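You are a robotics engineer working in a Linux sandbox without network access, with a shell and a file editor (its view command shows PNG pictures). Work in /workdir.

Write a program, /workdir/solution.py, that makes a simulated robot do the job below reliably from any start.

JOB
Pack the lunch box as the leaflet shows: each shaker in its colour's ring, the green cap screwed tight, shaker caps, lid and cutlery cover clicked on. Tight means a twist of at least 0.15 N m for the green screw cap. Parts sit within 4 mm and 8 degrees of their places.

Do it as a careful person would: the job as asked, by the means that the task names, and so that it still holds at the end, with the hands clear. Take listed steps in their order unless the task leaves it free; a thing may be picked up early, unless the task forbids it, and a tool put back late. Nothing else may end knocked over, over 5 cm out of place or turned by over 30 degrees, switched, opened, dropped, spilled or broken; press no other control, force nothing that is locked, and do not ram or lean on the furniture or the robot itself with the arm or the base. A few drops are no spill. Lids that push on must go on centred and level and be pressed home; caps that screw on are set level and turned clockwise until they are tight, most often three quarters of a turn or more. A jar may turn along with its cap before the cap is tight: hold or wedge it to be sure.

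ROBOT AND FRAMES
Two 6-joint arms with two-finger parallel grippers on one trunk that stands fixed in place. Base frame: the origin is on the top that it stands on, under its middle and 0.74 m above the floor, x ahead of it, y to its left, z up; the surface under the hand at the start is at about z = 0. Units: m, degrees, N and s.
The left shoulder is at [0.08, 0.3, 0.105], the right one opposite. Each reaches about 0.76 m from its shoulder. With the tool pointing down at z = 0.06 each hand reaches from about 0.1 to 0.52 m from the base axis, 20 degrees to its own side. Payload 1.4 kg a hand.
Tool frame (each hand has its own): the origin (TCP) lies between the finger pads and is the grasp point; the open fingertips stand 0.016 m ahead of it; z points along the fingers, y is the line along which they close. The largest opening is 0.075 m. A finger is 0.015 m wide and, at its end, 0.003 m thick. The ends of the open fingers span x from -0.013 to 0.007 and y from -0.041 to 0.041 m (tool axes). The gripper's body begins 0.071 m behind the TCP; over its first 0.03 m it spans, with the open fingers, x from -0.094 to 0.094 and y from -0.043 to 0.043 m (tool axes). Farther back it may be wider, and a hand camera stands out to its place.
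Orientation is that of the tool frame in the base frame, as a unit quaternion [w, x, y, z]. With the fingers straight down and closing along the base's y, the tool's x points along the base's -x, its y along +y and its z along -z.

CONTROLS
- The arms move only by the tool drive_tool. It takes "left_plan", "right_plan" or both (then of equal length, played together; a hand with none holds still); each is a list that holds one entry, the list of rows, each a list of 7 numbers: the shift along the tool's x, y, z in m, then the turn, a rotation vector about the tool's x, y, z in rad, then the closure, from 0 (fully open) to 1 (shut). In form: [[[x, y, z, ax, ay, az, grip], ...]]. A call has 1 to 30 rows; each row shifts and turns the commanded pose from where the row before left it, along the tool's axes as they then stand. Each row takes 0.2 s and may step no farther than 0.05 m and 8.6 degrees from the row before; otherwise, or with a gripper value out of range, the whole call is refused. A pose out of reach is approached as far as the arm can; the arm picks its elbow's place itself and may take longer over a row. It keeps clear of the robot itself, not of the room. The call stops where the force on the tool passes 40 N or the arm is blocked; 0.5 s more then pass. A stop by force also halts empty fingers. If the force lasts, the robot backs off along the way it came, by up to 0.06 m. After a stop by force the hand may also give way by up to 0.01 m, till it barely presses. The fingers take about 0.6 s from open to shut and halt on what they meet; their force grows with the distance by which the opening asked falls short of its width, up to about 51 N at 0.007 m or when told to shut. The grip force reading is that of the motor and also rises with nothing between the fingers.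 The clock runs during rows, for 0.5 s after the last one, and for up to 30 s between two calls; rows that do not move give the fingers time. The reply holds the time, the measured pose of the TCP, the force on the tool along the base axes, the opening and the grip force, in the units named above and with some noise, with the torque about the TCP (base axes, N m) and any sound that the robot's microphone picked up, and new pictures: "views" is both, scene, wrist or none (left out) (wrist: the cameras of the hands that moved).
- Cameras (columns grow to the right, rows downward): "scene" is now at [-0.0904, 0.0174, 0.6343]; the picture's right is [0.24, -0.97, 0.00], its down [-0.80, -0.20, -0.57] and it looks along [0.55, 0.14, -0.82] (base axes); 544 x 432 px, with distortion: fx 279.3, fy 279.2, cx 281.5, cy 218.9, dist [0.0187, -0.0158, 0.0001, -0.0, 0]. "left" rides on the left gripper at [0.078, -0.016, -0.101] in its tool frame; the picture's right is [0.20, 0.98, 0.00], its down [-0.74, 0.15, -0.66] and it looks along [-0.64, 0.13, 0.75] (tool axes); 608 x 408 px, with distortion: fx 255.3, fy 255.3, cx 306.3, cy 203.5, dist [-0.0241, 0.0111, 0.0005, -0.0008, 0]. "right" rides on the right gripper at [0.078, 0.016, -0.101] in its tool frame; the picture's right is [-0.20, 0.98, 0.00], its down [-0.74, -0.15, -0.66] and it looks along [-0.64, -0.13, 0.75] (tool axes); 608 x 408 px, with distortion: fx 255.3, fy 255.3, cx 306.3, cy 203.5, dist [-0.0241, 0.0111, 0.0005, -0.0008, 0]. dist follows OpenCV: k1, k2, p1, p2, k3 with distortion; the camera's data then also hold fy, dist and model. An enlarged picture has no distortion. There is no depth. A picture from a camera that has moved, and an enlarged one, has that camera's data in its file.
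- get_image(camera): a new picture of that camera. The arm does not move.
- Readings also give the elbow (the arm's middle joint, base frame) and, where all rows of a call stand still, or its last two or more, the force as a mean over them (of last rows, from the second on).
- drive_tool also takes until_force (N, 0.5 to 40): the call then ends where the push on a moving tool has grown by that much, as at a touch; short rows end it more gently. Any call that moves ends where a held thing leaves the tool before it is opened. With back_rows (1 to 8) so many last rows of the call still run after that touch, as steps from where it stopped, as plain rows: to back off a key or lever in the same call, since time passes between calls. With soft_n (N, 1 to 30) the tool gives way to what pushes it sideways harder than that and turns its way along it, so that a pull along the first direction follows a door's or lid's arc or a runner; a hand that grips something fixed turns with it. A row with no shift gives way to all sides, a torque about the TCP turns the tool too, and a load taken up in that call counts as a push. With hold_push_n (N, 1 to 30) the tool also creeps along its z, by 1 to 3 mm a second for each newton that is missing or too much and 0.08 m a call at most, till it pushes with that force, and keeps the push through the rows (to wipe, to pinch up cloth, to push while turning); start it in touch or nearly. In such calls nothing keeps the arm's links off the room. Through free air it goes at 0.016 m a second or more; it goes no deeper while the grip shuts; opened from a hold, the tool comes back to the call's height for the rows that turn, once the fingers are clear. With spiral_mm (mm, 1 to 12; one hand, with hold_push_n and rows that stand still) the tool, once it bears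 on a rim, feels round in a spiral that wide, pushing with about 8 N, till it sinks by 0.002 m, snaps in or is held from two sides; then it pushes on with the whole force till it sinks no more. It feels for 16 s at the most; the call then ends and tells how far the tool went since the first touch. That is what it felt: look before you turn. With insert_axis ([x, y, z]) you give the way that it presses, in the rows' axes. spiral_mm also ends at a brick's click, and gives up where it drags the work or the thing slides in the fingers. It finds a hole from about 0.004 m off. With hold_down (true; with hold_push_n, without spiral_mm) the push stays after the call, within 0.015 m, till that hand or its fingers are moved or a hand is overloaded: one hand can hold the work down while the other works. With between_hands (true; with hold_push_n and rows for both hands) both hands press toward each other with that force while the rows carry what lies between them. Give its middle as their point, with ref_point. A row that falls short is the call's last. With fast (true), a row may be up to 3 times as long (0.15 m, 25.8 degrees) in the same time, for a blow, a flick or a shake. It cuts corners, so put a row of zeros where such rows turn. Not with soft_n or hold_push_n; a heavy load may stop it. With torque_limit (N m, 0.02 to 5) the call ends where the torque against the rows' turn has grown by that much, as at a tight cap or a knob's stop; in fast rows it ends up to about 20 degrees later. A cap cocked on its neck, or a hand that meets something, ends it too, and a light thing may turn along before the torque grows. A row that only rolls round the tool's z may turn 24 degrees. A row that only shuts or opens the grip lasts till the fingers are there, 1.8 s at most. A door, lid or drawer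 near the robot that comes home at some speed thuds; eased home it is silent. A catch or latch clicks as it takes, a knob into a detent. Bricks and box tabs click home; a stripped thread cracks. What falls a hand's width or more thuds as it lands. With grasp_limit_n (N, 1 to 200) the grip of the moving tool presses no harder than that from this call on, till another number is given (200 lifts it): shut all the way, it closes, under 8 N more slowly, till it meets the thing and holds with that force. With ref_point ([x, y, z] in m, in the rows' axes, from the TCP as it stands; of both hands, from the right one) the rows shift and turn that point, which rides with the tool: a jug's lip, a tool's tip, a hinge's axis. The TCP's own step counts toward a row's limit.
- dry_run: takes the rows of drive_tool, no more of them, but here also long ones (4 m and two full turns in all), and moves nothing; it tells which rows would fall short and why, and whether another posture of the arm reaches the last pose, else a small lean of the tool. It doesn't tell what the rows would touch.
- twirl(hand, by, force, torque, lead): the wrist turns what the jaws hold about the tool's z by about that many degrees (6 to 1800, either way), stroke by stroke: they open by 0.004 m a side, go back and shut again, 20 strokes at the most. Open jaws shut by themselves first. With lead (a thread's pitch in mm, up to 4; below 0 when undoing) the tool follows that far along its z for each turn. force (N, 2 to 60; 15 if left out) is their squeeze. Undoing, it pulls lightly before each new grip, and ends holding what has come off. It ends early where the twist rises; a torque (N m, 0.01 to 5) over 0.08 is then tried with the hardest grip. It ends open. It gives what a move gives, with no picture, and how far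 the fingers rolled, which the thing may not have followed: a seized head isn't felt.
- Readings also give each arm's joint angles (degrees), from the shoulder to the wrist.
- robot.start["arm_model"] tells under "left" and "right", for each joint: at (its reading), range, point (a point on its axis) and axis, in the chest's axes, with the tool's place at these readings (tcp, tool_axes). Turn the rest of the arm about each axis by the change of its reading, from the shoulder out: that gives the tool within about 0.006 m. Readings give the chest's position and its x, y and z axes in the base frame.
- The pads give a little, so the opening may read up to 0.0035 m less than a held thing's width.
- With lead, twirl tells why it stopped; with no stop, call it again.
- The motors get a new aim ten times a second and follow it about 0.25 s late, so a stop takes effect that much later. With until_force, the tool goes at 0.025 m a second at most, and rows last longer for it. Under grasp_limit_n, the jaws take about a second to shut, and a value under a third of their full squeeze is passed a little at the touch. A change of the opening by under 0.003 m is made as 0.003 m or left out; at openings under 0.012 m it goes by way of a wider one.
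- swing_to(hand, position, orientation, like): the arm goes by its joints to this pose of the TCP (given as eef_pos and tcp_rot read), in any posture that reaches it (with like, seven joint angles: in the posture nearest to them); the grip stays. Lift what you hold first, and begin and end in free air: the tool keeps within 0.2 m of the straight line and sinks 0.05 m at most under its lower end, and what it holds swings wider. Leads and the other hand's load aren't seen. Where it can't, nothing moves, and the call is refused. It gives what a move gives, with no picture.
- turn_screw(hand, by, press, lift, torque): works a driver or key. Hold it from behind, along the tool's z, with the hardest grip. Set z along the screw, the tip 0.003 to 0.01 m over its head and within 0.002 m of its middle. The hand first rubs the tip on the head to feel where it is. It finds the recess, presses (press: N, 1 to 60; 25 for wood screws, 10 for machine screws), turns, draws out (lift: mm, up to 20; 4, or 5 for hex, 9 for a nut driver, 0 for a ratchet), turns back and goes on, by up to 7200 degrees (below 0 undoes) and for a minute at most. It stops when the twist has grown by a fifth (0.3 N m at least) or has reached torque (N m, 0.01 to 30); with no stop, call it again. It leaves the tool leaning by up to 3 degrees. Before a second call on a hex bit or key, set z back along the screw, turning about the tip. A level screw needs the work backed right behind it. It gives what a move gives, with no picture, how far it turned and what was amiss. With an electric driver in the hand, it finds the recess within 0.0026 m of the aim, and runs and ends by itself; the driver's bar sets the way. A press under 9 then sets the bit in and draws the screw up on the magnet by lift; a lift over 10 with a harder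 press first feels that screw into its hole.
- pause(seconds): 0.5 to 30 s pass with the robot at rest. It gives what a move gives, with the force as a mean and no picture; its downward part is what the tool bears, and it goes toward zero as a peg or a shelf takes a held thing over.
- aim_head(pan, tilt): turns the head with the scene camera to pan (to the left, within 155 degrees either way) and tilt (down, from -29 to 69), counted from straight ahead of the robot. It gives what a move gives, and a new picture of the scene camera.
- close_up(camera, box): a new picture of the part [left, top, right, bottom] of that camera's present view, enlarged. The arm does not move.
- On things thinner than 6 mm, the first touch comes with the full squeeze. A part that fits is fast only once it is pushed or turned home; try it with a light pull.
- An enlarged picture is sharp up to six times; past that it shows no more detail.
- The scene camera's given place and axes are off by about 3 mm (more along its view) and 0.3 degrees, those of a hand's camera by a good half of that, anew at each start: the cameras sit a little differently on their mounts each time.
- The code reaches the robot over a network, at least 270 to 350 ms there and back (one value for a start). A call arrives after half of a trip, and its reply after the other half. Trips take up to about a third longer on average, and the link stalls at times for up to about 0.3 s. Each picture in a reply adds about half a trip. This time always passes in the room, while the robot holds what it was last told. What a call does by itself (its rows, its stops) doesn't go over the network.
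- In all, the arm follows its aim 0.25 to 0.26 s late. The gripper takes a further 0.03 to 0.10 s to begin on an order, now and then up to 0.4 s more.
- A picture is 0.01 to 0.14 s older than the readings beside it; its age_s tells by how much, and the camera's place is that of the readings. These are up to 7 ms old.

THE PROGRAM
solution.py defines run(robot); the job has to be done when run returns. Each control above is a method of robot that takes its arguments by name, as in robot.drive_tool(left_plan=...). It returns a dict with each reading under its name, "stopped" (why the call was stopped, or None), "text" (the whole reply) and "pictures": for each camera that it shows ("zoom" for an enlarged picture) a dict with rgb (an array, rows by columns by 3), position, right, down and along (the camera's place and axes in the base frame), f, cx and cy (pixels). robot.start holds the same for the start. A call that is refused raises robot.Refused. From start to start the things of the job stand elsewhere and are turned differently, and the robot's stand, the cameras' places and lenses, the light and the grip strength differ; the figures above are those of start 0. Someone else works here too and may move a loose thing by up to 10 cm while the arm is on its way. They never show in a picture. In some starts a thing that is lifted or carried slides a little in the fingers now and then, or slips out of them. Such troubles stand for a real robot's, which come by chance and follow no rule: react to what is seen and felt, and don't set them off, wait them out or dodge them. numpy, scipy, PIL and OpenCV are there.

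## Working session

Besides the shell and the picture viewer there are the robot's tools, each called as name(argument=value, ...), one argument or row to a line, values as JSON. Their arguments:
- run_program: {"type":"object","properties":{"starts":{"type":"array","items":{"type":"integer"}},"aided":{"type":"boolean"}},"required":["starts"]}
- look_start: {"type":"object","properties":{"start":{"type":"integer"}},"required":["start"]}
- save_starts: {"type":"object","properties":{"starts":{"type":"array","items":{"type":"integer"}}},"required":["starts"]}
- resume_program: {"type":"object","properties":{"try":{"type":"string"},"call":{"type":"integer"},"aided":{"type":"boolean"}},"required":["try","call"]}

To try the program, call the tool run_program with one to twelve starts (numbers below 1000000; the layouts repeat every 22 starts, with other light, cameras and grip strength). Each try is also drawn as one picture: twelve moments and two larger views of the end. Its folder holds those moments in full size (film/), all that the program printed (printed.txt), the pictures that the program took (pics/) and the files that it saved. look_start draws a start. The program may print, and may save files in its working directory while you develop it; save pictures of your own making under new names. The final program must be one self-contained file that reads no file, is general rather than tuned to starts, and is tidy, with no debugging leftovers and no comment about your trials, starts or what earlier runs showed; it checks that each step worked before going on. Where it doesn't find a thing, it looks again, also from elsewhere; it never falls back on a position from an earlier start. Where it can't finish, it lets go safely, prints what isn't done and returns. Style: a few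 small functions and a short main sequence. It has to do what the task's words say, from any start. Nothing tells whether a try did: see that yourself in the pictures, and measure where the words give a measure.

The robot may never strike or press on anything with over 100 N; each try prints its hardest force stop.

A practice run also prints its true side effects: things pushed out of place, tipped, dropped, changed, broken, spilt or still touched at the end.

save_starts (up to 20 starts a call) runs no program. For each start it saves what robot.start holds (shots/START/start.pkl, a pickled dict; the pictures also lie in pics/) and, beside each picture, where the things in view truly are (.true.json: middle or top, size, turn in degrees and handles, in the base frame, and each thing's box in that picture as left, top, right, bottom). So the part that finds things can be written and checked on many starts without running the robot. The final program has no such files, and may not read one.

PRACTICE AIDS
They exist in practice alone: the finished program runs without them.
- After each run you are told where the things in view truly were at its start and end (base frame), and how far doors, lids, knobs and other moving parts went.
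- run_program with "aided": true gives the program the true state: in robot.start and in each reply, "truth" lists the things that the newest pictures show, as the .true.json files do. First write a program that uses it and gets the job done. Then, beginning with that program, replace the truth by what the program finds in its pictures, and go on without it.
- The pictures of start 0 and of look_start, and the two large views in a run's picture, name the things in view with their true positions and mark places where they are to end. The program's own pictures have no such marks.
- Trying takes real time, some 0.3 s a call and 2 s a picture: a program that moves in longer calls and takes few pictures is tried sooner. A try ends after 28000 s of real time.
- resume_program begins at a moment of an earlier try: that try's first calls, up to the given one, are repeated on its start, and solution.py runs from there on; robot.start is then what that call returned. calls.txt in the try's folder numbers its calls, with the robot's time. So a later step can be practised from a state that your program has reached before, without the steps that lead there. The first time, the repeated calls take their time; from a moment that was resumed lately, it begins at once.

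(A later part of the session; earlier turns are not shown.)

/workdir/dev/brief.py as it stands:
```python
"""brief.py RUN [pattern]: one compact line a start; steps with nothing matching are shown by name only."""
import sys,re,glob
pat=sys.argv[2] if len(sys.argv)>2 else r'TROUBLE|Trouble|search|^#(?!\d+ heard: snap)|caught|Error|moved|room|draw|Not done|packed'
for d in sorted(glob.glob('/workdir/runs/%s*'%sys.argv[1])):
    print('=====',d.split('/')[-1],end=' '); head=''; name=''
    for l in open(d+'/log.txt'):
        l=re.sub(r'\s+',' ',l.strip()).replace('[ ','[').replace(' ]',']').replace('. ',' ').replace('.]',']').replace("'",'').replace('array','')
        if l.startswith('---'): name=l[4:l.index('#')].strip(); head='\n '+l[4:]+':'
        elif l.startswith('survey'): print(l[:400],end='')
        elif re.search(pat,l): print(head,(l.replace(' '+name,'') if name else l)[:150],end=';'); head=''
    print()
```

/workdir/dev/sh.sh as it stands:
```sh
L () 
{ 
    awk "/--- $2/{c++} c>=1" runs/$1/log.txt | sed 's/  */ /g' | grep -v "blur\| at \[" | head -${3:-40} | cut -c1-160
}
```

run_program(
  starts=[110,111,112,113,114,115,120,121,123,129],
  aided=true,
)

```text
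start 110: the program ran to its end; ended at 2009 s after 895 calls; force stops 0; side effects: none; picture: runs/033_start110/film.png
truly, at the start (base frame, m): lunch box middle [0.305, 0.249, 0.021], turned -97.0 degrees; long divider middle [0.486, 0.246, 0.024], turned -85.0 degrees; short divider middle [0.442, 0.242, 0.024], turned -85.0 degrees; ice pack middle [0.428, -0.124, 0.018], turned -92.0 degrees; frittata square middle [0.173, 0.139, 0.015], turned 85.0 degrees; frittata square middle [0.542, -0.154, 0.015], turned -13.0 degrees; orange tomato middle [0.558, -0.073, 0.012], turned -99.0 degrees; orange tomato middle [0.595, -0.019, 0.012], turned -143.0 degrees; orange tomato middle [0.414, 0.068, 0.018], turned 116.0 degrees; dressing pot middle [0.128, -0.135, 0.022], turned -170.0 degrees; salt shaker middle [0.121, 0.18, 0.022], turned -119.0 degrees; pepper shaker middle [0.278, 0.008, 0.022], turned 177.0 degrees; travel fork middle [0.421, 0.471, 0.016], turned -118.0 degrees; travel spoon middle [0.468, 0.446, 0.016], turned -118.0 degrees; green screw cap middle [0.248, -0.052, 0.008], turned 171.0 degrees; white shaker cap middle [0.099, 0.098, 0.006], turned -153.0 degrees
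truly, at the end (base frame, m): lunch box middle [0.302, 0.251, 0.021], turned -97.0 degrees; travel fork middle [0.289, 0.252, 0.063], turned -97.0 degrees; travel spoon middle [0.316, 0.25, 0.063], turned -98.0 degrees; lunch box lid middle [0.302, 0.251, 0.054], turned 83.0 degrees; cutlery cover middle [0.302, 0.251, 0.077], turned -97.0 degrees; frittata wedge middle [0.272, -0.38, 0.025], turned 0.0 degrees; frittata wedge middle [0.272, -0.3, 0.025], turned 0.0 degrees; frittata wedge middle [0.404, -0.38, 0.025], turned 180.0 degrees
calls 895 t 2008.6 cpu 62 MB 299

start 111: the program ran to its end; ended at 1798 s after 829 calls; force stops 1, the hardest at 42 N; side effects: none; picture: runs/033_start111/film.png
truly, at the start (base frame, m): lunch box middle [0.306, 0.266, 0.021], turned -87.0 degrees; long divider middle [0.487, 0.261, 0.024], turned -100.0 degrees; short divider middle [0.443, 0.268, 0.024], turned -100.0 degrees; ice pack middle [0.302, -0.003, 0.018], turned -110.0 degrees; frittata square middle [0.251, 0.101, 0.015], turned 41.0 degrees; frittata square middle [0.355, -0.144, 0.015], turned -114.0 degrees; orange tomato middle [0.418, 0.142, 0.012], turned -32.0 degrees; orange tomato middle [0.484, 0.101, 0.018], turned -19.0 degrees; orange tomato middle [0.375, -0.027, 0.018], turned -167.0 degrees; dressing pot middle [0.086, 0.125, 0.022], turned 34.0 degrees; salt shaker middle [0.285, -0.127, 0.022], turned 106.0 degrees; pepper shaker middle [0.183, 0.112, 0.022], turned -82.0 degrees; travel fork middle [0.411, 0.468, 0.016], turned -91.0 degrees; travel spoon middle [0.464, 0.467, 0.016], turned -91.0 degrees; green screw cap middle [0.135, -0.139, 0.008], turned 99.0 degrees; white shaker cap middle [0.539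, -0.104, 0.006], turned -162.0 degrees
truly, at the end (base frame, m): lunch box middle [0.298, 0.269, 0.021], turned -87.0 degrees; travel fork middle [0.286, 0.269, 0.063], turned -87.0 degrees; travel spoon middle [0.312, 0.27, 0.063], turned -87.0 degrees; lunch box lid middle [0.298, 0.269, 0.054], turned -87.0 degrees; cutlery cover middle [0.298, 0.269, 0.077], turned 93.0 degrees; frittata wedge middle [0.272, -0.38, 0.025], turned 0.0 degrees; serving platter middle [0.365, -0.59, 0.008], turned -90.0 degrees; frittata wedge middle [0.272, -0.3, 0.025], turned 0.0 degrees; frittata wedge middle [0.404, -0.38, 0.025], turned 180.0 degrees
calls 829 t 1797.7 cpu 57 MB 296

start 112: the program ran to its end; ended at 3073 s after 1380 calls; force stops 0; side effects: none; picture: runs/033_start112/film.png
truly, at the start (base frame, m): lunch box middle [0.235, 0.328, 0.021], turned 179.0 degrees; long divider middle [0.453, 0.25, 0.024], turned -94.0 degrees; short divider middle [0.409, 0.253, 0.024], turned -94.0 degrees; ice pack middle [0.256, 0.108, 0.018], turned -172.0 degrees; frittata square middle [0.41, 0.077, 0.021], turned 55.0 degrees; frittata square middle [0.448, -0.128, 0.015], turned -24.0 degrees; orange tomato middle [0.301, -0.075, 0.012], turned 170.0 degrees; orange tomato middle [0.41, -0.034, 0.018], turned 26.0 degrees; orange tomato middle [0.228, -0.035, 0.012], turned -118.0 degrees; dressing pot middle [0.104, -0.038, 0.022], turned -5.0 degrees; salt shaker middle [0.18, 0.171, 0.022], turned 127.0 degrees; pepper shaker middle [0.335, 0.188, 0.022], turned -166.0 degrees; travel fork middle [0.374, 0.486, 0.016], turned -54.0 degrees; travel spoon middle [0.416, 0.517, 0.016], turned -54.0 degrees; green screw cap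 middle [0.304, 0.027, 0.008], turned -95.0 degrees; white shaker cap middle [0.09, 0.139, 0.006], turned 111.0 degrees
truly, at the end (base frame, m): lunch box middle [0.277, 0.327, 0.021], turned -84.0 degrees; long divider middle [0.278, 0.327, 0.022], turned 96.0 degrees; short divider middle [0.278, 0.326, 0.022], turned 6.0 degrees; ice pack middle [0.306, 0.384, 0.022], turned -85.0 degrees; frittata square middle [0.238, 0.352, 0.019], turned 96.0 degrees; frittata square middle [0.233, 0.404, 0.019], turned -84.0 degrees; orange tomato middle [0.25, 0.233, 0.016], turned 41.0 degrees; orange tomato middle [0.244, 0.301, 0.016], turned -13.0 degrees; orange tomato middle [0.247, 0.268, 0.016], turned -143.0 degrees; dressing pot middle [0.308, -0.087, 0.02], turned 51.0 degrees; salt shaker middle [0.32, 0.263, 0.026], turned 74.0 degrees; pepper shaker middle [0.322, 0.235, 0.026], turned -24.0 degrees; travel fork middle [0.374, 0.486, 0.016], turned -54.0 degrees; travel spoon middle [0.416, 0.517, 0.016], turned -54.0 degrees; green screw cap middle [0.304, 0.027, 0.008], turned -95.0 degrees; white shaker cap middle [0.09, 0.139, 0.006], turned 111.0 degrees
calls 1380 t 3072.5 cpu 74 MB 351

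start 113: the program ran to its end; ended at 2463 s after 1144 calls; force stops 0; side effects: none; picture: runs/033_start113/film.png
truly, at the start (base frame, m): lunch box middle [0.219, 0.464, 0.021], turned -167.0 degrees; long divider middle [0.471, 0.482, 0.024], turned -107.0 degrees; short divider middle [0.428, 0.495, 0.024], turned -107.0 degrees; ice pack middle [0.284, 0.17, 0.018], turned -4.0 degrees; frittata square middle [0.312, 0.263, 0.015], turned -162.0 degrees; frittata square middle [0.408, 0.111, 0.015], turned 111.0 degrees; orange tomato middle [0.62, 0.237, 0.012], turned 167.0 degrees; orange tomato middle [0.394, 0.047, 0.012], turned 168.0 degrees; orange tomato middle [0.26, 0.099, 0.012], turned -144.0 degrees; dressing pot middle [0.171, 0.191, 0.022], turned 12.0 degrees; salt shaker middle [0.337, 0.332, 0.022], turned -86.0 degrees; pepper shaker middle [0.593, 0.096, 0.022], turned -176.0 degrees; travel fork middle [0.44, 0.699, 0.016], turned -74.0 degrees; travel spoon middle [0.491, 0.714, 0.016], turned -74.0 degrees; green screw cap middle [0.165, 0.274, 0.008], turned 176.0 degrees; white shaker cap middle [0.193, 0.044, 0.006], turned 159.0 degrees
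truly, at the end (base frame, m): lunch box middle [0.218, 0.484, 0.021], turned 163.0 degrees; travel fork middle [0.222, 0.495, 0.063], turned 163.0 degrees; travel spoon middle [0.214, 0.47, 0.063], turned 162.0 degrees; lunch box lid middle [0.218, 0.484, 0.054], turned -17.0 degrees; cutlery cover middle [0.218, 0.484, 0.077], turned 163.0 degrees; tomato dish middle [0.24, -0.665, 0.005], turned -90.0 degrees; serving platter middle [0.365, -0.39, 0.008], turned -90.0 degrees
calls 1144 t 2463.2 cpu 73 MB 336

start 114: the program ran to its end; ended at 1532 s after 640 calls; force stops 0; side effects: none; picture: runs/033_start114/film.png
truly, at the start (base frame, m): lunch box middle [0.323, -0.131, 0.021], turned -89.0 degrees; long divider middle [0.481, -0.174, 0.024], turned -83.0 degrees; short divider middle [0.437, -0.179, 0.024], turned -83.0 degrees; ice pack middle [0.291, -0.365, 0.018], turned -176.0 degrees; frittata square middle [0.414, -0.292, 0.019], turned 11.0 degrees; frittata square middle [0.343, -0.516, 0.015], turned -14.0 degrees; orange tomato middle [0.406, -0.363, 0.018], turned 130.0 degrees; orange tomato middle [0.309, -0.305, 0.012], turned -150.0 degrees; orange tomato middle [0.55, -0.412, 0.012], turned 149.0 degrees; dressing pot middle [0.104, -0.026, 0.022], turned 83.0 degrees; salt shaker middle [0.082, -0.518, 0.022], turned -61.0 degrees; pepper shaker middle [0.246, -0.465, 0.022], turned 57.0 degrees; travel fork middle [0.421, 0.079, 0.016], turned -92.0 degrees; travel spoon middle [0.474, 0.077, 0.016], turned -92.0 degrees; green screw cap middle [0.146, -0.41, 0.008], turned -77.0 degrees; white shaker cap middle [0.528, -0.525, 0.006], turned -170.0 degrees
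truly, at the end (base frame, m): lunch box middle [0.323, -0.131, 0.021], turned -89.0 degrees; long divider middle [0.165, 0.106, 0.018], turned -91.0 degrees; short divider middle [0.44, -0.178, 0.024], turned -84.0 degrees; ice pack middle [0.291, -0.365, 0.018], turned -176.0 degrees; frittata square middle [0.414, -0.292, 0.019], turned 11.0 degrees; frittata square middle [0.343, -0.516, 0.015], turned -14.0 degrees; orange tomato middle [0.406, -0.363, 0.018], turned 130.0 degrees; orange tomato middle [0.309, -0.305, 0.012], turned -150.0 degrees; orange tomato middle [0.55, -0.412, 0.012], turned 149.0 degrees; dressing pot middle [0.097, -0.025, 0.022], turned 82.0 degrees; salt shaker middle [0.082, -0.518, 0.022], turned -61.0 degrees; pepper shaker middle [0.246, -0.465, 0.022], turned 57.0 degrees; travel fork middle [0.421, 0.079, 0.016], turned -92.0 degrees; travel spoon middle [0.474, 0.077, 0.016], turned -92.0 degrees; green screw cap middle [0.146, -0.41, 0.008], turned -77.0 degrees; white shaker cap middle [0.528, -0.525, 0.006], turned -170.0 degrees
truly, parts that move: green gift box right inner wall turns from 90 (shut) to 0 (open) degrees: 0 at the start, 0 to 0 on the way, 0 at the end; green gift box right wall top turns from 90 (shut) to 0 (open) degrees: 0 at the start, 0 to 0 on the way, 0 at the end; green gift box right front ear turns from 90 (shut) to 0 (open) degrees: -0 at the start, -0 to -0 on the way, -0 at the end; green gift box right outer wall turns from 90 (shut) to 0 (open) degrees: -0 at the start, -0 to -0 on the way, -0 at the end; green gift box right back ear turns from 90 (shut) to 0 (open) degrees: 0 at the start, 0 to 0 on the way, 0 at the end
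calls 640 t 1532.0 cpu 67 MB 300

start 115: the program ran to its end; ended at 1767 s after 828 calls; force stops 0; side effects: none; picture: runs/033_start115/film.png
truly, at the start (base frame, m): lunch box middle [0.243, 0.207, 0.021], turned 177.0 degrees; long divider middle [0.453, 0.167, 0.024], turned -108.0 degrees; short divider middle [0.411, 0.181, 0.024], turned -108.0 degrees; ice pack middle [0.181, -0.206, 0.018], turned 17.0 degrees; frittata square middle [0.39, -0.093, 0.021], turned -72.0 degrees; frittata square middle [0.28, 0.02, 0.015], turned -88.0 degrees; orange tomato middle [0.331, -0.074, 0.012], turned 92.0 degrees; orange tomato middle [0.322, -0.122, 0.012], turned -72.0 degrees; orange tomato middle [0.105, -0.084, 0.012], turned 172.0 degrees; dressing pot middle [0.35, -0.192, 0.022], turned 160.0 degrees; salt shaker middle [0.226, 0.005, 0.022], turned 175.0 degrees; pepper shaker middle [0.245, -0.049, 0.022], turned -59.0 degrees; travel fork middle [0.352, 0.407, 0.016], turned -122.0 degrees; travel spoon middle [0.396, 0.379, 0.016], turned -122.0 degrees; green screw cap middle [0.356, 0.049, 0.008], turned 171.0 degrees; white shaker cap middle [0.434, -0.218, 0.006], turned 10.0 degrees
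truly, at the end (base frame, m): lunch box middle [0.242, 0.175, 0.021], turned -136.0 degrees; travel fork middle [0.233, 0.184, 0.063], turned -136.0 degrees; travel spoon middle [0.25, 0.165, 0.063], turned -136.0 degrees; lunch box lid middle [0.242, 0.175, 0.054], turned 44.0 degrees; cutlery cover middle [0.242, 0.175, 0.077], turned 44.0 degrees; frittata wedge middle [0.272, -0.48, 0.025], turned 0.0 degrees; frittata wedge middle [0.272, -0.4, 0.025], turned 0.0 degrees; frittata wedge middle [0.404, -0.48, 0.025], turned 180.0 degrees; frittata wedge middle [0.272, -0.32, 0.025], turned 0.0 degrees; frittata board middle [0.338, -0.4, 0.006], turned -90.0 degrees; serving platter middle [0.365, -0.69, 0.008], turned -90.0 degrees; frittata wedge middle [0.404, -0.4, 0.025], turned 180.0 degrees; pepper tin middle [0.16, 0.845, 0.009], turned 4.0 degrees; cutlery rest middle [0.375, 0.395, 0.006], turned -122.0 degrees
calls 828 t 1767.2 cpu 62 MB 296

start 120: the program ran to its end; ended at 1655 s after 763 calls; force stops 0; side effects: none; picture: runs/033_start120/film.png
truly, at the start (base frame, m): lunch box middle [0.292, 0.152, 0.021], turned -89.0 degrees; long divider middle [0.502, 0.14, 0.024], turned -84.0 degrees; short divider middle [0.458, 0.135, 0.024], turned -84.0 degrees; ice pack middle [0.277, -0.083, 0.018], turned -99.0 degrees; frittata square middle [0.562, -0.211, 0.015], turned -156.0 degrees; frittata square middle [0.41, 0.046, 0.015], turned -3.0 degrees; orange tomato middle [0.077, 0.041, 0.012], turned -155.0 degrees; orange tomato middle [0.507, -0.044, 0.018], turned -38.0 degrees; orange tomato middle [0.43, -0.238, 0.012], turned 21.0 degrees; dressing pot middle [0.117, -0.108, 0.022], turned 65.0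 degrees; salt shaker middle [0.159, 0.146, 0.022], turned 16.0 degrees; pepper shaker middle [0.282, -0.004, 0.022], turned 26.0 degrees; travel fork middle [0.454, 0.36, 0.016], turned -85.0 degrees; travel spoon middle [0.506, 0.365, 0.016], turned -85.0 degrees; green screw cap middle [0.17, -0.206, 0.008], turned -71.0 degrees; white shaker cap middle [0.231, -0.234, 0.006], turned -77.0 degrees
truly, at the end (base frame, m): lunch box middle [0.29, 0.152, 0.021], turned -90.0 degrees; travel fork middle [0.276, 0.152, 0.063], turned -90.0 degrees; travel spoon middle [0.303, 0.152, 0.063], turned -90.0 degrees; lunch box lid middle [0.29, 0.152, 0.054], turned 90.0 degrees; cutlery cover middle [0.29, 0.152, 0.077], turned -90.0 degrees; frittata wedge middle [0.272, -0.48, 0.025], turned 0.0 degrees; frittata wedge middle [0.272, -0.4, 0.025], turned 0.0 degrees; frittata wedge middle [0.404, -0.48, 0.025], turned 180.0 degrees; frittata wedge middle [0.272, -0.32, 0.025], turned 0.0 degrees; frittata board middle [0.338, -0.4, 0.006], turned -90.0 degrees; serving platter middle [0.365, -0.69, 0.008], turned -90.0 degrees; frittata wedge middle [0.404, -0.4, 0.025], turned 180.0 degrees; pepper tin middle [0.16, 0.845, 0.009], turned 4.0 degrees
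calls 763 t 1654.7 cpu 56 MB 294

start 121: the program ran to its end; ended at 1762 s after 843 calls; force stops 0; side effects: none; picture: runs/033_start121/film.png
truly, at the start (base frame, m): lunch box middle [0.305, 0.039, 0.021], turned -93.0 degrees; long divider middle [0.492, 0.08, 0.024], turned -85.0 degrees; short divider middle [0.448, 0.076, 0.024], turned -85.0 degrees; ice pack middle [0.13, -0.087, 0.018], turned 91.0 degrees; frittata square middle [0.233, -0.154, 0.015], turned 39.0 degrees; frittata square middle [0.371, -0.177, 0.021], turned 88.0 degrees; orange tomato middle [0.616, -0.272, 0.012], turned 40.0 degrees; orange tomato middle [0.286, -0.221, 0.012], turned 77.0 degrees; orange tomato middle [0.418, -0.24, 0.018], turned 146.0 degrees; dressing pot middle [0.152, 0.072, 0.022], turned 98.0 degrees; salt shaker middle [0.315, -0.134, 0.022], turned 76.0 degrees; pepper shaker middle [0.55, -0.279, 0.022], turned -56.0 degrees; travel fork middle [0.429, 0.279, 0.016], turned -92.0 degrees; travel spoon middle [0.482, 0.278, 0.016], turned -92.0 degrees; green screw cap middle [0.202, -0.31, 0.008], turned 2.0 degrees; white shaker cap middle [0.269, -0.321, 0.006], turned 24.0 degrees
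truly, at the end (base frame, m): lunch box middle [0.306, 0.043, 0.021], turned -91.0 degrees; travel fork middle [0.293, 0.043, 0.063], turned -91.0 degrees; travel spoon middle [0.319, 0.042, 0.063], turned -91.0 degrees; lunch box lid middle [0.306, 0.043, 0.054], turned 89.0 degrees; cutlery cover middle [0.306, 0.043, 0.077], turned -91.0 degrees; frittata wedge middle [0.272, -0.5, 0.025], turned 0.0 degrees; frittata wedge middle [0.272, -0.42, 0.025], turned 0.0 degrees; pepper tin middle [0.16, 0.745, 0.009], turned 4.0 degrees; frittata board middle [0.338, -0.5, 0.006], turned -90.0 degrees; frittata wedge middle [0.404, -0.58, 0.025], turned 180.0 degrees; frittata wedge middle [0.404, -0.5, 0.025], turned 180.0 degrees; frittata wedge middle [0.404, -0.42, 0.025], turned 180.0 degrees; green gift box right inner wall middle [0.198, 0.856, 0.002], turned to 0.0 degrees (shut 90.0, open 0.0)
truly, parts that move: green gift box right inner wall turns from 90 (shut) to 0 (open) degrees: 0 at the start, 0 to 0 on the way, 0 at the end
calls 843 t 1762.1 cpu 56 MB 298

start 123: the program ran to its end; ended at 2211 s after 1085 calls; force stops 0; side effects: none; picture: runs/033_start123/film.png
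truly, at the start (base frame, m): lunch box middle [0.195, 0.459, 0.021], turned -94.0 degrees; long divider middle [0.489, 0.422, 0.024], turned -83.0 degrees; short divider middle [0.445, 0.416, 0.024], turned -83.0 degrees; ice pack middle [0.589, 0.123, 0.018], turned 92.0 degrees; frittata square middle [0.37, 0.3, 0.021], turned -44.0 degrees; frittata square middle [0.403, 0.111, 0.015], turned -163.0 degrees; orange tomato middle [0.319, 0.191, 0.012], turned 17.0 degrees; orange tomato middle [0.39, 0.204, 0.018], turned -67.0 degrees; orange tomato middle [0.229, 0.082, 0.012], turned 163.0 degrees; dressing pot middle [0.256, 0.214, 0.022], turned -126.0 degrees; salt shaker middle [0.18, 0.051, 0.022], turned 51.0 degrees; pepper shaker middle [0.252, 0.286, 0.022], turned 22.0 degrees; travel fork middle [0.365, 0.674, 0.016], turned -118.0 degrees; travel spoon middle [0.412, 0.65, 0.016], turned -118.0 degrees; green screw cap middle [0.072, 0.13, 0.008], turned -111.0 degrees; white shaker cap middle [0.313, 0.457, 0.006], turned -139.0 degrees
truly, at the end (base frame, m): lunch box middle [0.162, 0.513, 0.021], turned -47.0 degrees; travel fork middle [0.152, 0.502, 0.063], turned -48.0 degrees; travel spoon middle [0.171, 0.522, 0.063], turned -47.0 degrees; lunch box lid middle [0.162, 0.513, 0.054], turned 133.0 degrees; cutlery cover middle [0.162, 0.513, 0.077], turned 132.0 degrees; cutlery rest middle [0.332, 0.611, 0.006], turned -137.0 degrees
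calls 1085 t 2211.0 cpu 62 MB 341

start 129: the program ran to its end; ended at 1938 s after 901 calls; force stops 0; side effects: none; picture: runs/033_start129/film.png
truly, at the start (base frame, m): lunch box middle [0.31, 0.164, 0.021], turned -84.0 degrees; long divider middle [0.487, 0.118, 0.024], turned -94.0 degrees; short divider middle [0.443, 0.121, 0.024], turned -94.0 degrees; ice pack middle [0.251, -0.02, 0.018], turned -86.0 degrees; frittata square middle [0.444, -0.24, 0.015], turned -13.0 degrees; frittata square middle [0.418, -0.133, 0.021], turned -24.0 degrees; orange tomato middle [0.212, -0.101, 0.012], turned -89.0 degrees; orange tomato middle [0.616, -0.157, 0.012], turned 74.0 degrees; orange tomato middle [0.157, -0.056, 0.012], turned 95.0 degrees; dressing pot middle [0.165, 0.094, 0.022], turned -169.0 degrees; salt shaker middle [0.33, 0.009, 0.022], turned -83.0 degrees; pepper shaker middle [0.188, -0.269, 0.022], turned 17.0 degrees; travel fork middle [0.402, 0.424, 0.016], turned -98.0 degrees; travel spoon middle [0.455, 0.417, 0.016], turned -98.0 degrees; green screw cap middle [0.132, 0.028, 0.008], turned 17.0 degrees; white shaker cap middle [0.277, -0.109, 0.006], turned 126.0 degrees
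truly, at the end (base frame, m): lunch box middle [0.303, 0.173, 0.021], turned -84.0 degrees; travel fork middle [0.289, 0.172, 0.063], turned -84.0 degrees; travel spoon middle [0.315, 0.174, 0.063], turned -84.0 degrees; lunch box lid middle [0.303, 0.173, 0.054], turned -84.0 degrees; cutlery cover middle [0.303, 0.173, 0.077], turned 96.0 degrees; frittata wedge middle [0.272, -0.48, 0.025], turned 0.0 degrees; frittata wedge middle [0.272, -0.4, 0.025], turned 0.0 degrees; frittata wedge middle [0.404, -0.48, 0.025], turned 180.0 degrees; frittata board middle [0.338, -0.4, 0.006], turned -90.0 degrees; frittata wedge middle [0.272, -0.32, 0.025], turned 0.0 degrees; serving platter middle [0.365, -0.69, 0.008], turned -90.0 degrees; pepper tin middle [0.16, 0.845, 0.009], turned 4.0 degrees; frittata wedge middle [0.404, -0.4, 0.025], turned 180.0 degrees
calls 901 t 1937.8 cpu 61 MB 330
```

```bash
cd /workdir; python3 dev/brief.py 033 | cut -c1-700
```

```text
===== 033_start110 survey (([-0.2, 0]), {frittata 2: ([1., -2., -5., -0]), tomato 1: ([-36., -55., -4., 0]), tomato 2: ([2., -0., -5., 0]), spoon: ([0., 5., -0., 0])})
 tomato 2 # 353: Trouble: the right hand cannot get there with the;
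 cover # 810: draw 3.5 [-26 58 37 52 92 2] [578 572 57] [-97 -51]; moved 0.2 [-4.2 11.6 0 -0 0.1 0.2]; Trouble: the left hand cannot get there with the;
 cover # 837: draw 15.895819621051402 [-25 54 41 63 92 2] [538 538 60] [-110 -3]; moved 0.11 [4.2 25.8 -0.1 -0.2 0.1 -7.8]; The lunch box is packed.;
===== 033_start111 survey (([0.25, -0.2]), {pot: ([-5., 0., 0., 0]), spoon: ([1., 4., -4., -0]), fork: ([1., 4., -4., -1])})
 frittata 1 # 153: Trouble: the fingers missed the;
 frittata 1 # 177: moved 0.02 [42.8 38.7 0.5 0.2 -2.2 3.5];
 tomato 1 # 299: #311 STOP stopped in row 3 (left hand): the held thing left the tool; the commanded pose is now the measured one;
 cover # 773: #817 STOP stopped in row 1 (left hand): the force on the tool passed its limit at 42 N (the readings are from after the stop); the commanded pose is n; #820 the left tool went since the first touch: [-0.0017, 0.0046, -0.0031]; The lunch box is packed.;
===== 033_start112 survey (([-0.05, -0.7]), {cover: ([-7., 3., 0., -1]), frittata 1: ([0., -0., -4., 1])})
 long divider # 84: room [-48 0 -0 0 -0 100] [112 0] left 0;
 frittata 1 # 176: caught [0.7 -0.8 0.6 -0.3 0 0.1];
 ice pack # 276: #289 STOP stopped in row 7 (left hand): the held thing left the tool; the commanded pose is now the measured one; Trouble: the left arm was stopped: stopped in row 7 (left hand): the held thing left the tool; the commanded pose is now the measured one;
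 pot # 524: #538 STOP stopped in row 8 (left hand): the held thing left the tool; the commanded pose is now the measured one; Trouble: the left arm was stopped: stopped in row 8 (left hand): the held thing left the tool; the commanded pose is now the measured one;
 pot # 539: Trouble: not found:;
 pot # 634: Trouble: not found:;
 pot # 727: Trouble: not found:;
 pot # 820: Trouble: not found:;
 pot # 913: Trouble: not found:;
 pot # 1006: Trouble: not found:;
 pot # 1099: Trouble: not found:;
 pot # 1192: Trouble: not found:;
 pot # 1285: Trouble: not found:; Not done:, black cap, white cap, green cap, lid, spoon, fork, cover;
===== 033_start113 survey (([0.5, -0.9]), {lid: ([-3., 6., 0., 0]), tomato 2: ([134., -52., -1., 0]), pepper shaker: MISSING})
 long divider # 181: room [-0 -24 -0 -0 0 -30] [57 0] left 0;
 pepper shaker # 461: Trouble: not found:;
 pepper shaker # 554: Trouble: not found:;
 green cap # 845: #849 left hand out of reach, approached as far as the arm can: row 4 (row 4: the arm would meet the robots body; short by 0.003 m and 0.0 degrees); Trouble: the left arm was stopped: out of reach;
 cover # 1094: The lunch box is packed.;
===== 033_start114 survey (([0 , 0.4]), {box: ([1., -5., 5., 0]), lid: ([-14., -70., 0., -0]), cover: ([-0., 5., 0., -0]), ice pack: ([2., -5., 0., -1]), frittata 1: ([-68., -230., 4., -26]), frittata 2: ([8., 0., -0., 3]), tomato 1: ([-1., 2., 11., 0]), tomato 2: ([-94., 54., -6., 0]), tomato 3: ([-308., 330., -7., 0]), salt shaker: ([-0., -10., 0., 0]), pepper shaker: ([4., -7., 0., 0]), green cap: ([0., -4., -0.,
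 long divider # 86: #100 STOP stopped in row 7 (right hand): the held thing left the tool; the commanded pose is now the measured one; Trouble: the right arm was stopped: stopped in row 7 (right hand): the held thing left the tool; the commanded pose is now the measured one;
 long divider # 101: caught [-5.7 -4.5 29.6 -2.2 0.9 -0.5]; caught [-7 -4.5 28.1 -2.4 1.5 -0.4]; caught [-6.5 -2.5 26.4 -1.6 1.3 -0.5]; caught [-6.1 -3.6 28.9 -2 0.8 -0.9]; Trouble: the does not go into its place;
 long divider # 255: Trouble: the cannot be lined up with the box;
 long divider # 309: Trouble: the cannot be lined up with the box;
 long divider # 359: Trouble: the cannot be lined up with the box;
 long divider # 411: Trouble: the cannot be lined up with the box;
 long divider # 462: Trouble: the cannot be lined up with the box;
 long divider # 512: Trouble: the cannot be lined up with the box;
 long divider # 562: Trouble: the cannot be lined up with the box;
 long divider # 612: Trouble: the has fallen over; Not done:, short divider, frittata 1, frittata 2, ice pack, tomato 1, tomato 2, tomato 3, pepper shaker, salt shaker, pot, black cap, white cap, green;
===== 033_start115 survey (([0.1, -1.5]), {spoon: ([4., 3., -5., 0])})
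 long divider # 88: room [-12 36 -0 0 -0 50] [81 0] left 0;
 cover # 785: The lunch box is packed.;
===== 033_start120 survey (([2.85, 4]), {})
 frittata 1 # 145: caught [0.9 -0.5 -1.4 -0.1 -0.4 -0];
 cover # 719: The lunch box is packed.;
===== 033_start121 survey (([7.55, 0.7]), {})
 frittata 1 # 155: #170 STOP stopped in row 3 (right hand): the held thing left the tool; the commanded pose is now the measured one;
 ice pack # 222: caught [-0.5 0.4 0.8 -0 0.2 0.2]; caught [-1.6 0.3 0.7 -0.3 0.5 0.2];
 fork # 698: caught [0.7 -0 4.7 0.1 0.1 -0]; caught [-0.3 -0.4 4.9 0 0.2 0.1]; caught [-0.6 -0.2 5.4 0.1 0.1 0.2]; caught [0.7 0.1 4.8 0.3 -0.1 0.1]; Trouble: the does not go into its place;
 cover # 800: The lunch box is packed.;
===== 033_start123 survey (([-0.55, -1.05]), {ice pack: ([-6., -2., -0., 0])})
 long divider # 85: room [-60 -36 -2 0 0 50] [74 0] left 0;
 frittata 2 # 202: caught [-1.1 2.7 0.4 0.2 0.2 -0.1];
 lid # 651: #683 STOP stopped in row 8 (left hand): the held thing left the tool; the commanded pose is now the measured one; Trouble: the left arm was stopped: stopped in row 8 (left hand): the held thing left the tool; the commanded pose is now the measured one;
 lid # 684: Trouble: the frittata 2 does not sit right;
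 frittata 2 # 745: #758 STOP stopped in row 3 (left hand): the held thing left the tool; the commanded pose is now the measured one; caught [-0.5 2.8 0.3 0.4 0.3 0.1];
 spoon # 836: caught [-0.9 0.2 4.7 -0.1 0.2 0]; caught [-0.6 -0 4.6 0 -0 -0]; caught [-0.4 0.2 4.7 0.2 -0.1 -0];
 cover # 944: draw 5.75 [-47 54 57 23 92 -89] [468 809 55] [-26 -107]; moved 0.16 [10.4 17.6 0 -0.1 -0.3 0.6]; draw 17.288773278793883 [-47 56 41 57 90 -88] [430 759 59] [-69 -86]; #993 STOP stopped in row 6 (left hand): the held thing left the tool; the commanded pose is now the measured one; Trouble: the left arm was stopped: stopped in row 6 (left hand): the held thing left the tool; the commanded pose is now the measured one;
 cover # 994: The lunch box is packed.;
===== 033_start129 survey (([3.1, -1.4]), {cover: ([-0., -4., -0., 0]), spoon: ([0., 2., -6., 0]), fork: ([1., 2., -5., 0])})
 green cap # 579: search box 0.65 483 [-3.5 0.5 -0 0.7 -0.4 0];
 lid # 670: #698 STOP stopped in row 9 (left hand): the held thing left the tool; the commanded pose is now the measured one; Trouble: the left arm was stopped: stopped in row 9 (left hand): the held thing left the tool; the commanded pose is now the measured one;
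 cover # 848: #891 the left tool went since the first touch: [-0.0002, 0.0057, -0.0033]; The lunch box is packed.;
```

View /workdir/runs/033_start112/film.png

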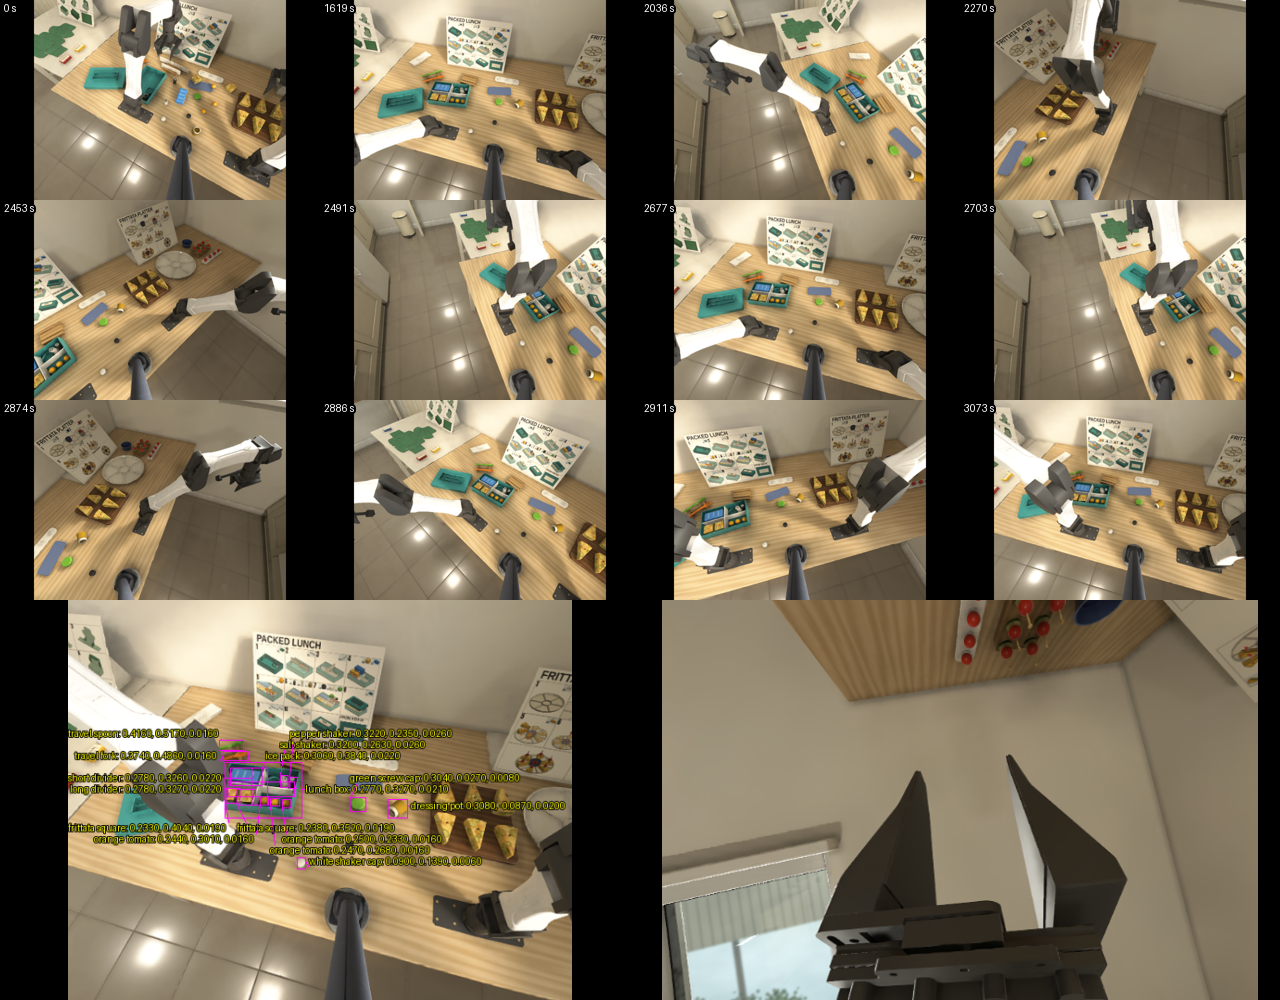

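```bash
cd /workdir; source dev/sh.sh; L 033_start112 pot 22; head -60 runs/033_start114/log.txt | sed 's/  */ /g' | grep -v " at \[" | cut -c1-520
```

```text
--- pot # 524
plan pot 1.9 ('left', 0.0) None 0.0 1.9
 locate pot 0.93 321 [ 2. -0.7 1.4 0. 0. 0. ]
 locate pot 0.95 356 [-0.1 0.8 1.5 -0. 0. 0. ]
 settle 0 1.2 [ 0.4 -0.1 1.5]
 grasp pot [ 0.7 -0. 2.9 -0.1 0.1 0. ] opening 39.6 40 9.7
#538 STOP stopped in row 8 (left hand): the held thing left the tool; the commanded pose is now the measured one

Trouble: the left arm was stopped: stopped in row 8 (left hand): the held thing left the tool; the commanded pose is now the measured one
--- pot # 539

Trouble: not found: pot
--- pot # 634

Trouble: not found: pot
--- pot # 727

Trouble: not found: pot
--- pot # 820

Trouble: not found: pot
--- pot # 913
left fingers 0.56 [ 0.8 -0.8 0.8]
left 87 0.68 [ 6.64 8.73 -1.9 0.12 -0.16 -0.12 1.25 0.43 1.22 0.02 0.39 0.61 0.17 -1.06 -0.1 0.06 -0.01]
left 86 0.58 [ 5.77 8.14 -0.43 0.16 -0.11 0.03 1.04 0.46 1.2 0.02 0.35 0.72 0.22 -0.99 -0.08 0.06 -0.01]
right fingers 0.56 [-4.1 -1.6 3.2]
right 74 0.62 [ 9.35 1.83 3.75 -0.15 0.19 0.17 1.31 -0.29 -4.13 0.07 -0.39 -0.01 0.64 -1.44 -0.02 -0.08 -0.03]
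right 74 0.55 [ 9.23 1.82 5.11 -0.17 0.3 0.25 1.12 -0.3 -4.2 0.07 -0.19 -0.11 0.46 -0.89 -0.08 0.02 -0.03]
== checkpoint calibrated call 85 t 240.6 cpu 23
survey (array([0. , 0.4]), {'box': array([ 1., -5., 5., 0.]), 'lid': array([-14., -70., 0., -0.]), 'cover': array([-0., 5., 0., -0.]), 'ice pack': array([ 2., -5., 0., -1.]), 'frittata 1': array([ -68., -230., 4., -26.]), 'frittata 2': array([ 8., 0., -0., 3.]), 'tomato 1': array([-1., 2., 11., 0.]), 'tomato 2': array([-94., 54., -6., 0.]), 'tomato 3': array([-308., 330., -7., 0.]), 'salt shaker': array([ -0., -10., 0., 0.]), 'pepper shaker': array([ 4., -7., 0., 0.]), 'green cap': array([ 0., -4., -0., 0.]), 'whit
--- long divider # 86
plan long divider 2.1 ('right', 12.0) None 1.9 0.1
 blur long divider 0.95
 locate long divider 0.93 313 [ 2.4 -0.9 -0.2 -0. -0. 0.5]
 settle 0 0.9 [ 0.8 -0.3 0.1]
 grasp long divider [ 1.1 1. 3. -0.2 0.3 0.1] opening 2.2 3 56.2
 along long divider 0.99 245 -0.32 1.46 [-0.2 0.8 0.2 -0.3 -0.1 -0.2]
#100 STOP stopped in row 7 (right hand): the held thing left the tool; the commanded pose is now the measured one

Trouble: the right arm was stopped: stopped in row 7 (right hand): the held thing left the tool; the commanded pose is now the measured one
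--- long divider # 101
plan long divider 2.0 ('right', 12.0) None 1.8 0.1
 blur long divider 1.5
 side view 0.79 [-78. 37. 15. 0. 0. -80.]
 locate long divider 0.97 369 [ 2. 2.1 5.9 -0.5 0.4 0.5]
 settle 0 0.9 [ 0. 0.3 -0.2]
 grasp long divider [ 0.1 0.9 -0.1 -0.1 0.1 -0. ] opening 2.2 3 56.6
 along long divider 0.98 262 -3.34 0.89 [-3.3 0.7 0.1 -0.2 -0. -0. ]
 blur box 0.68
 locate box 0.84 677 [-3.5 -0.4 -1.8 -0.1 -0.1 -0.4]
 along long divider 0.96 304 -2.62 0.88 [-2.6 1.7 -0. -0.5 0. 0.6]
 regrip [160. 40. 0. -0. -0. 90.]
 settle 0 1.3 [ 0. 0.9 -0.6]
 along long divider 0.99 182 17.47 -0.41 [17.4 0.5 -0.3 0.6 0.1 0.3]
 blur box 0.71
 locate box 0.83 681 [-0.7 0.2 0.6 -0.1 -0. 0.1]
 along long divider 0.98 200 -0.4 0.3 [-0.4 -0.4 0. -0.1 -0. -0.3]
 caught [-5.7 -4.5 29.6 -2.2 0.9 -0.5]
 regrip [160. 60. 0. -0. -0. 90.]
 settle 0 -0.5 [2.1 1.7 0.2]
 along long divider 0.98 175 16.25 -0.64 [16.3 -0.3 -0.3 0.4 -0. 0. ]
 blur box 0.71
 locate box 0.86 677 [-0.1 -0. 0.2 -0. 0. 0. ]
 along long divider 0.98 195 -0.38 0.2 [-0.4 0. -0.1 0. -0. -0.1]
 caught [-7. -4.5 28.1 -2.4 1.5 -0.4]
 regrip [160. 60. 0. -0. -0. 90.]
 settle 0 -0.6 [-0.1 0.2 -0.1]
 along long divider 0.53 216 9.85 -0.46 [ 9.8 -0.8 -0.1 0.4 0.1 -0.3]
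 blur box 0.71
 locate box 0.84 675 [ 0.6 0.2 -0. -0. -0.1 -0. ]
 along long divider 0.97 201 10.88 -0.14 [10.9 0. -0. 0.3 0. 0. ]
```

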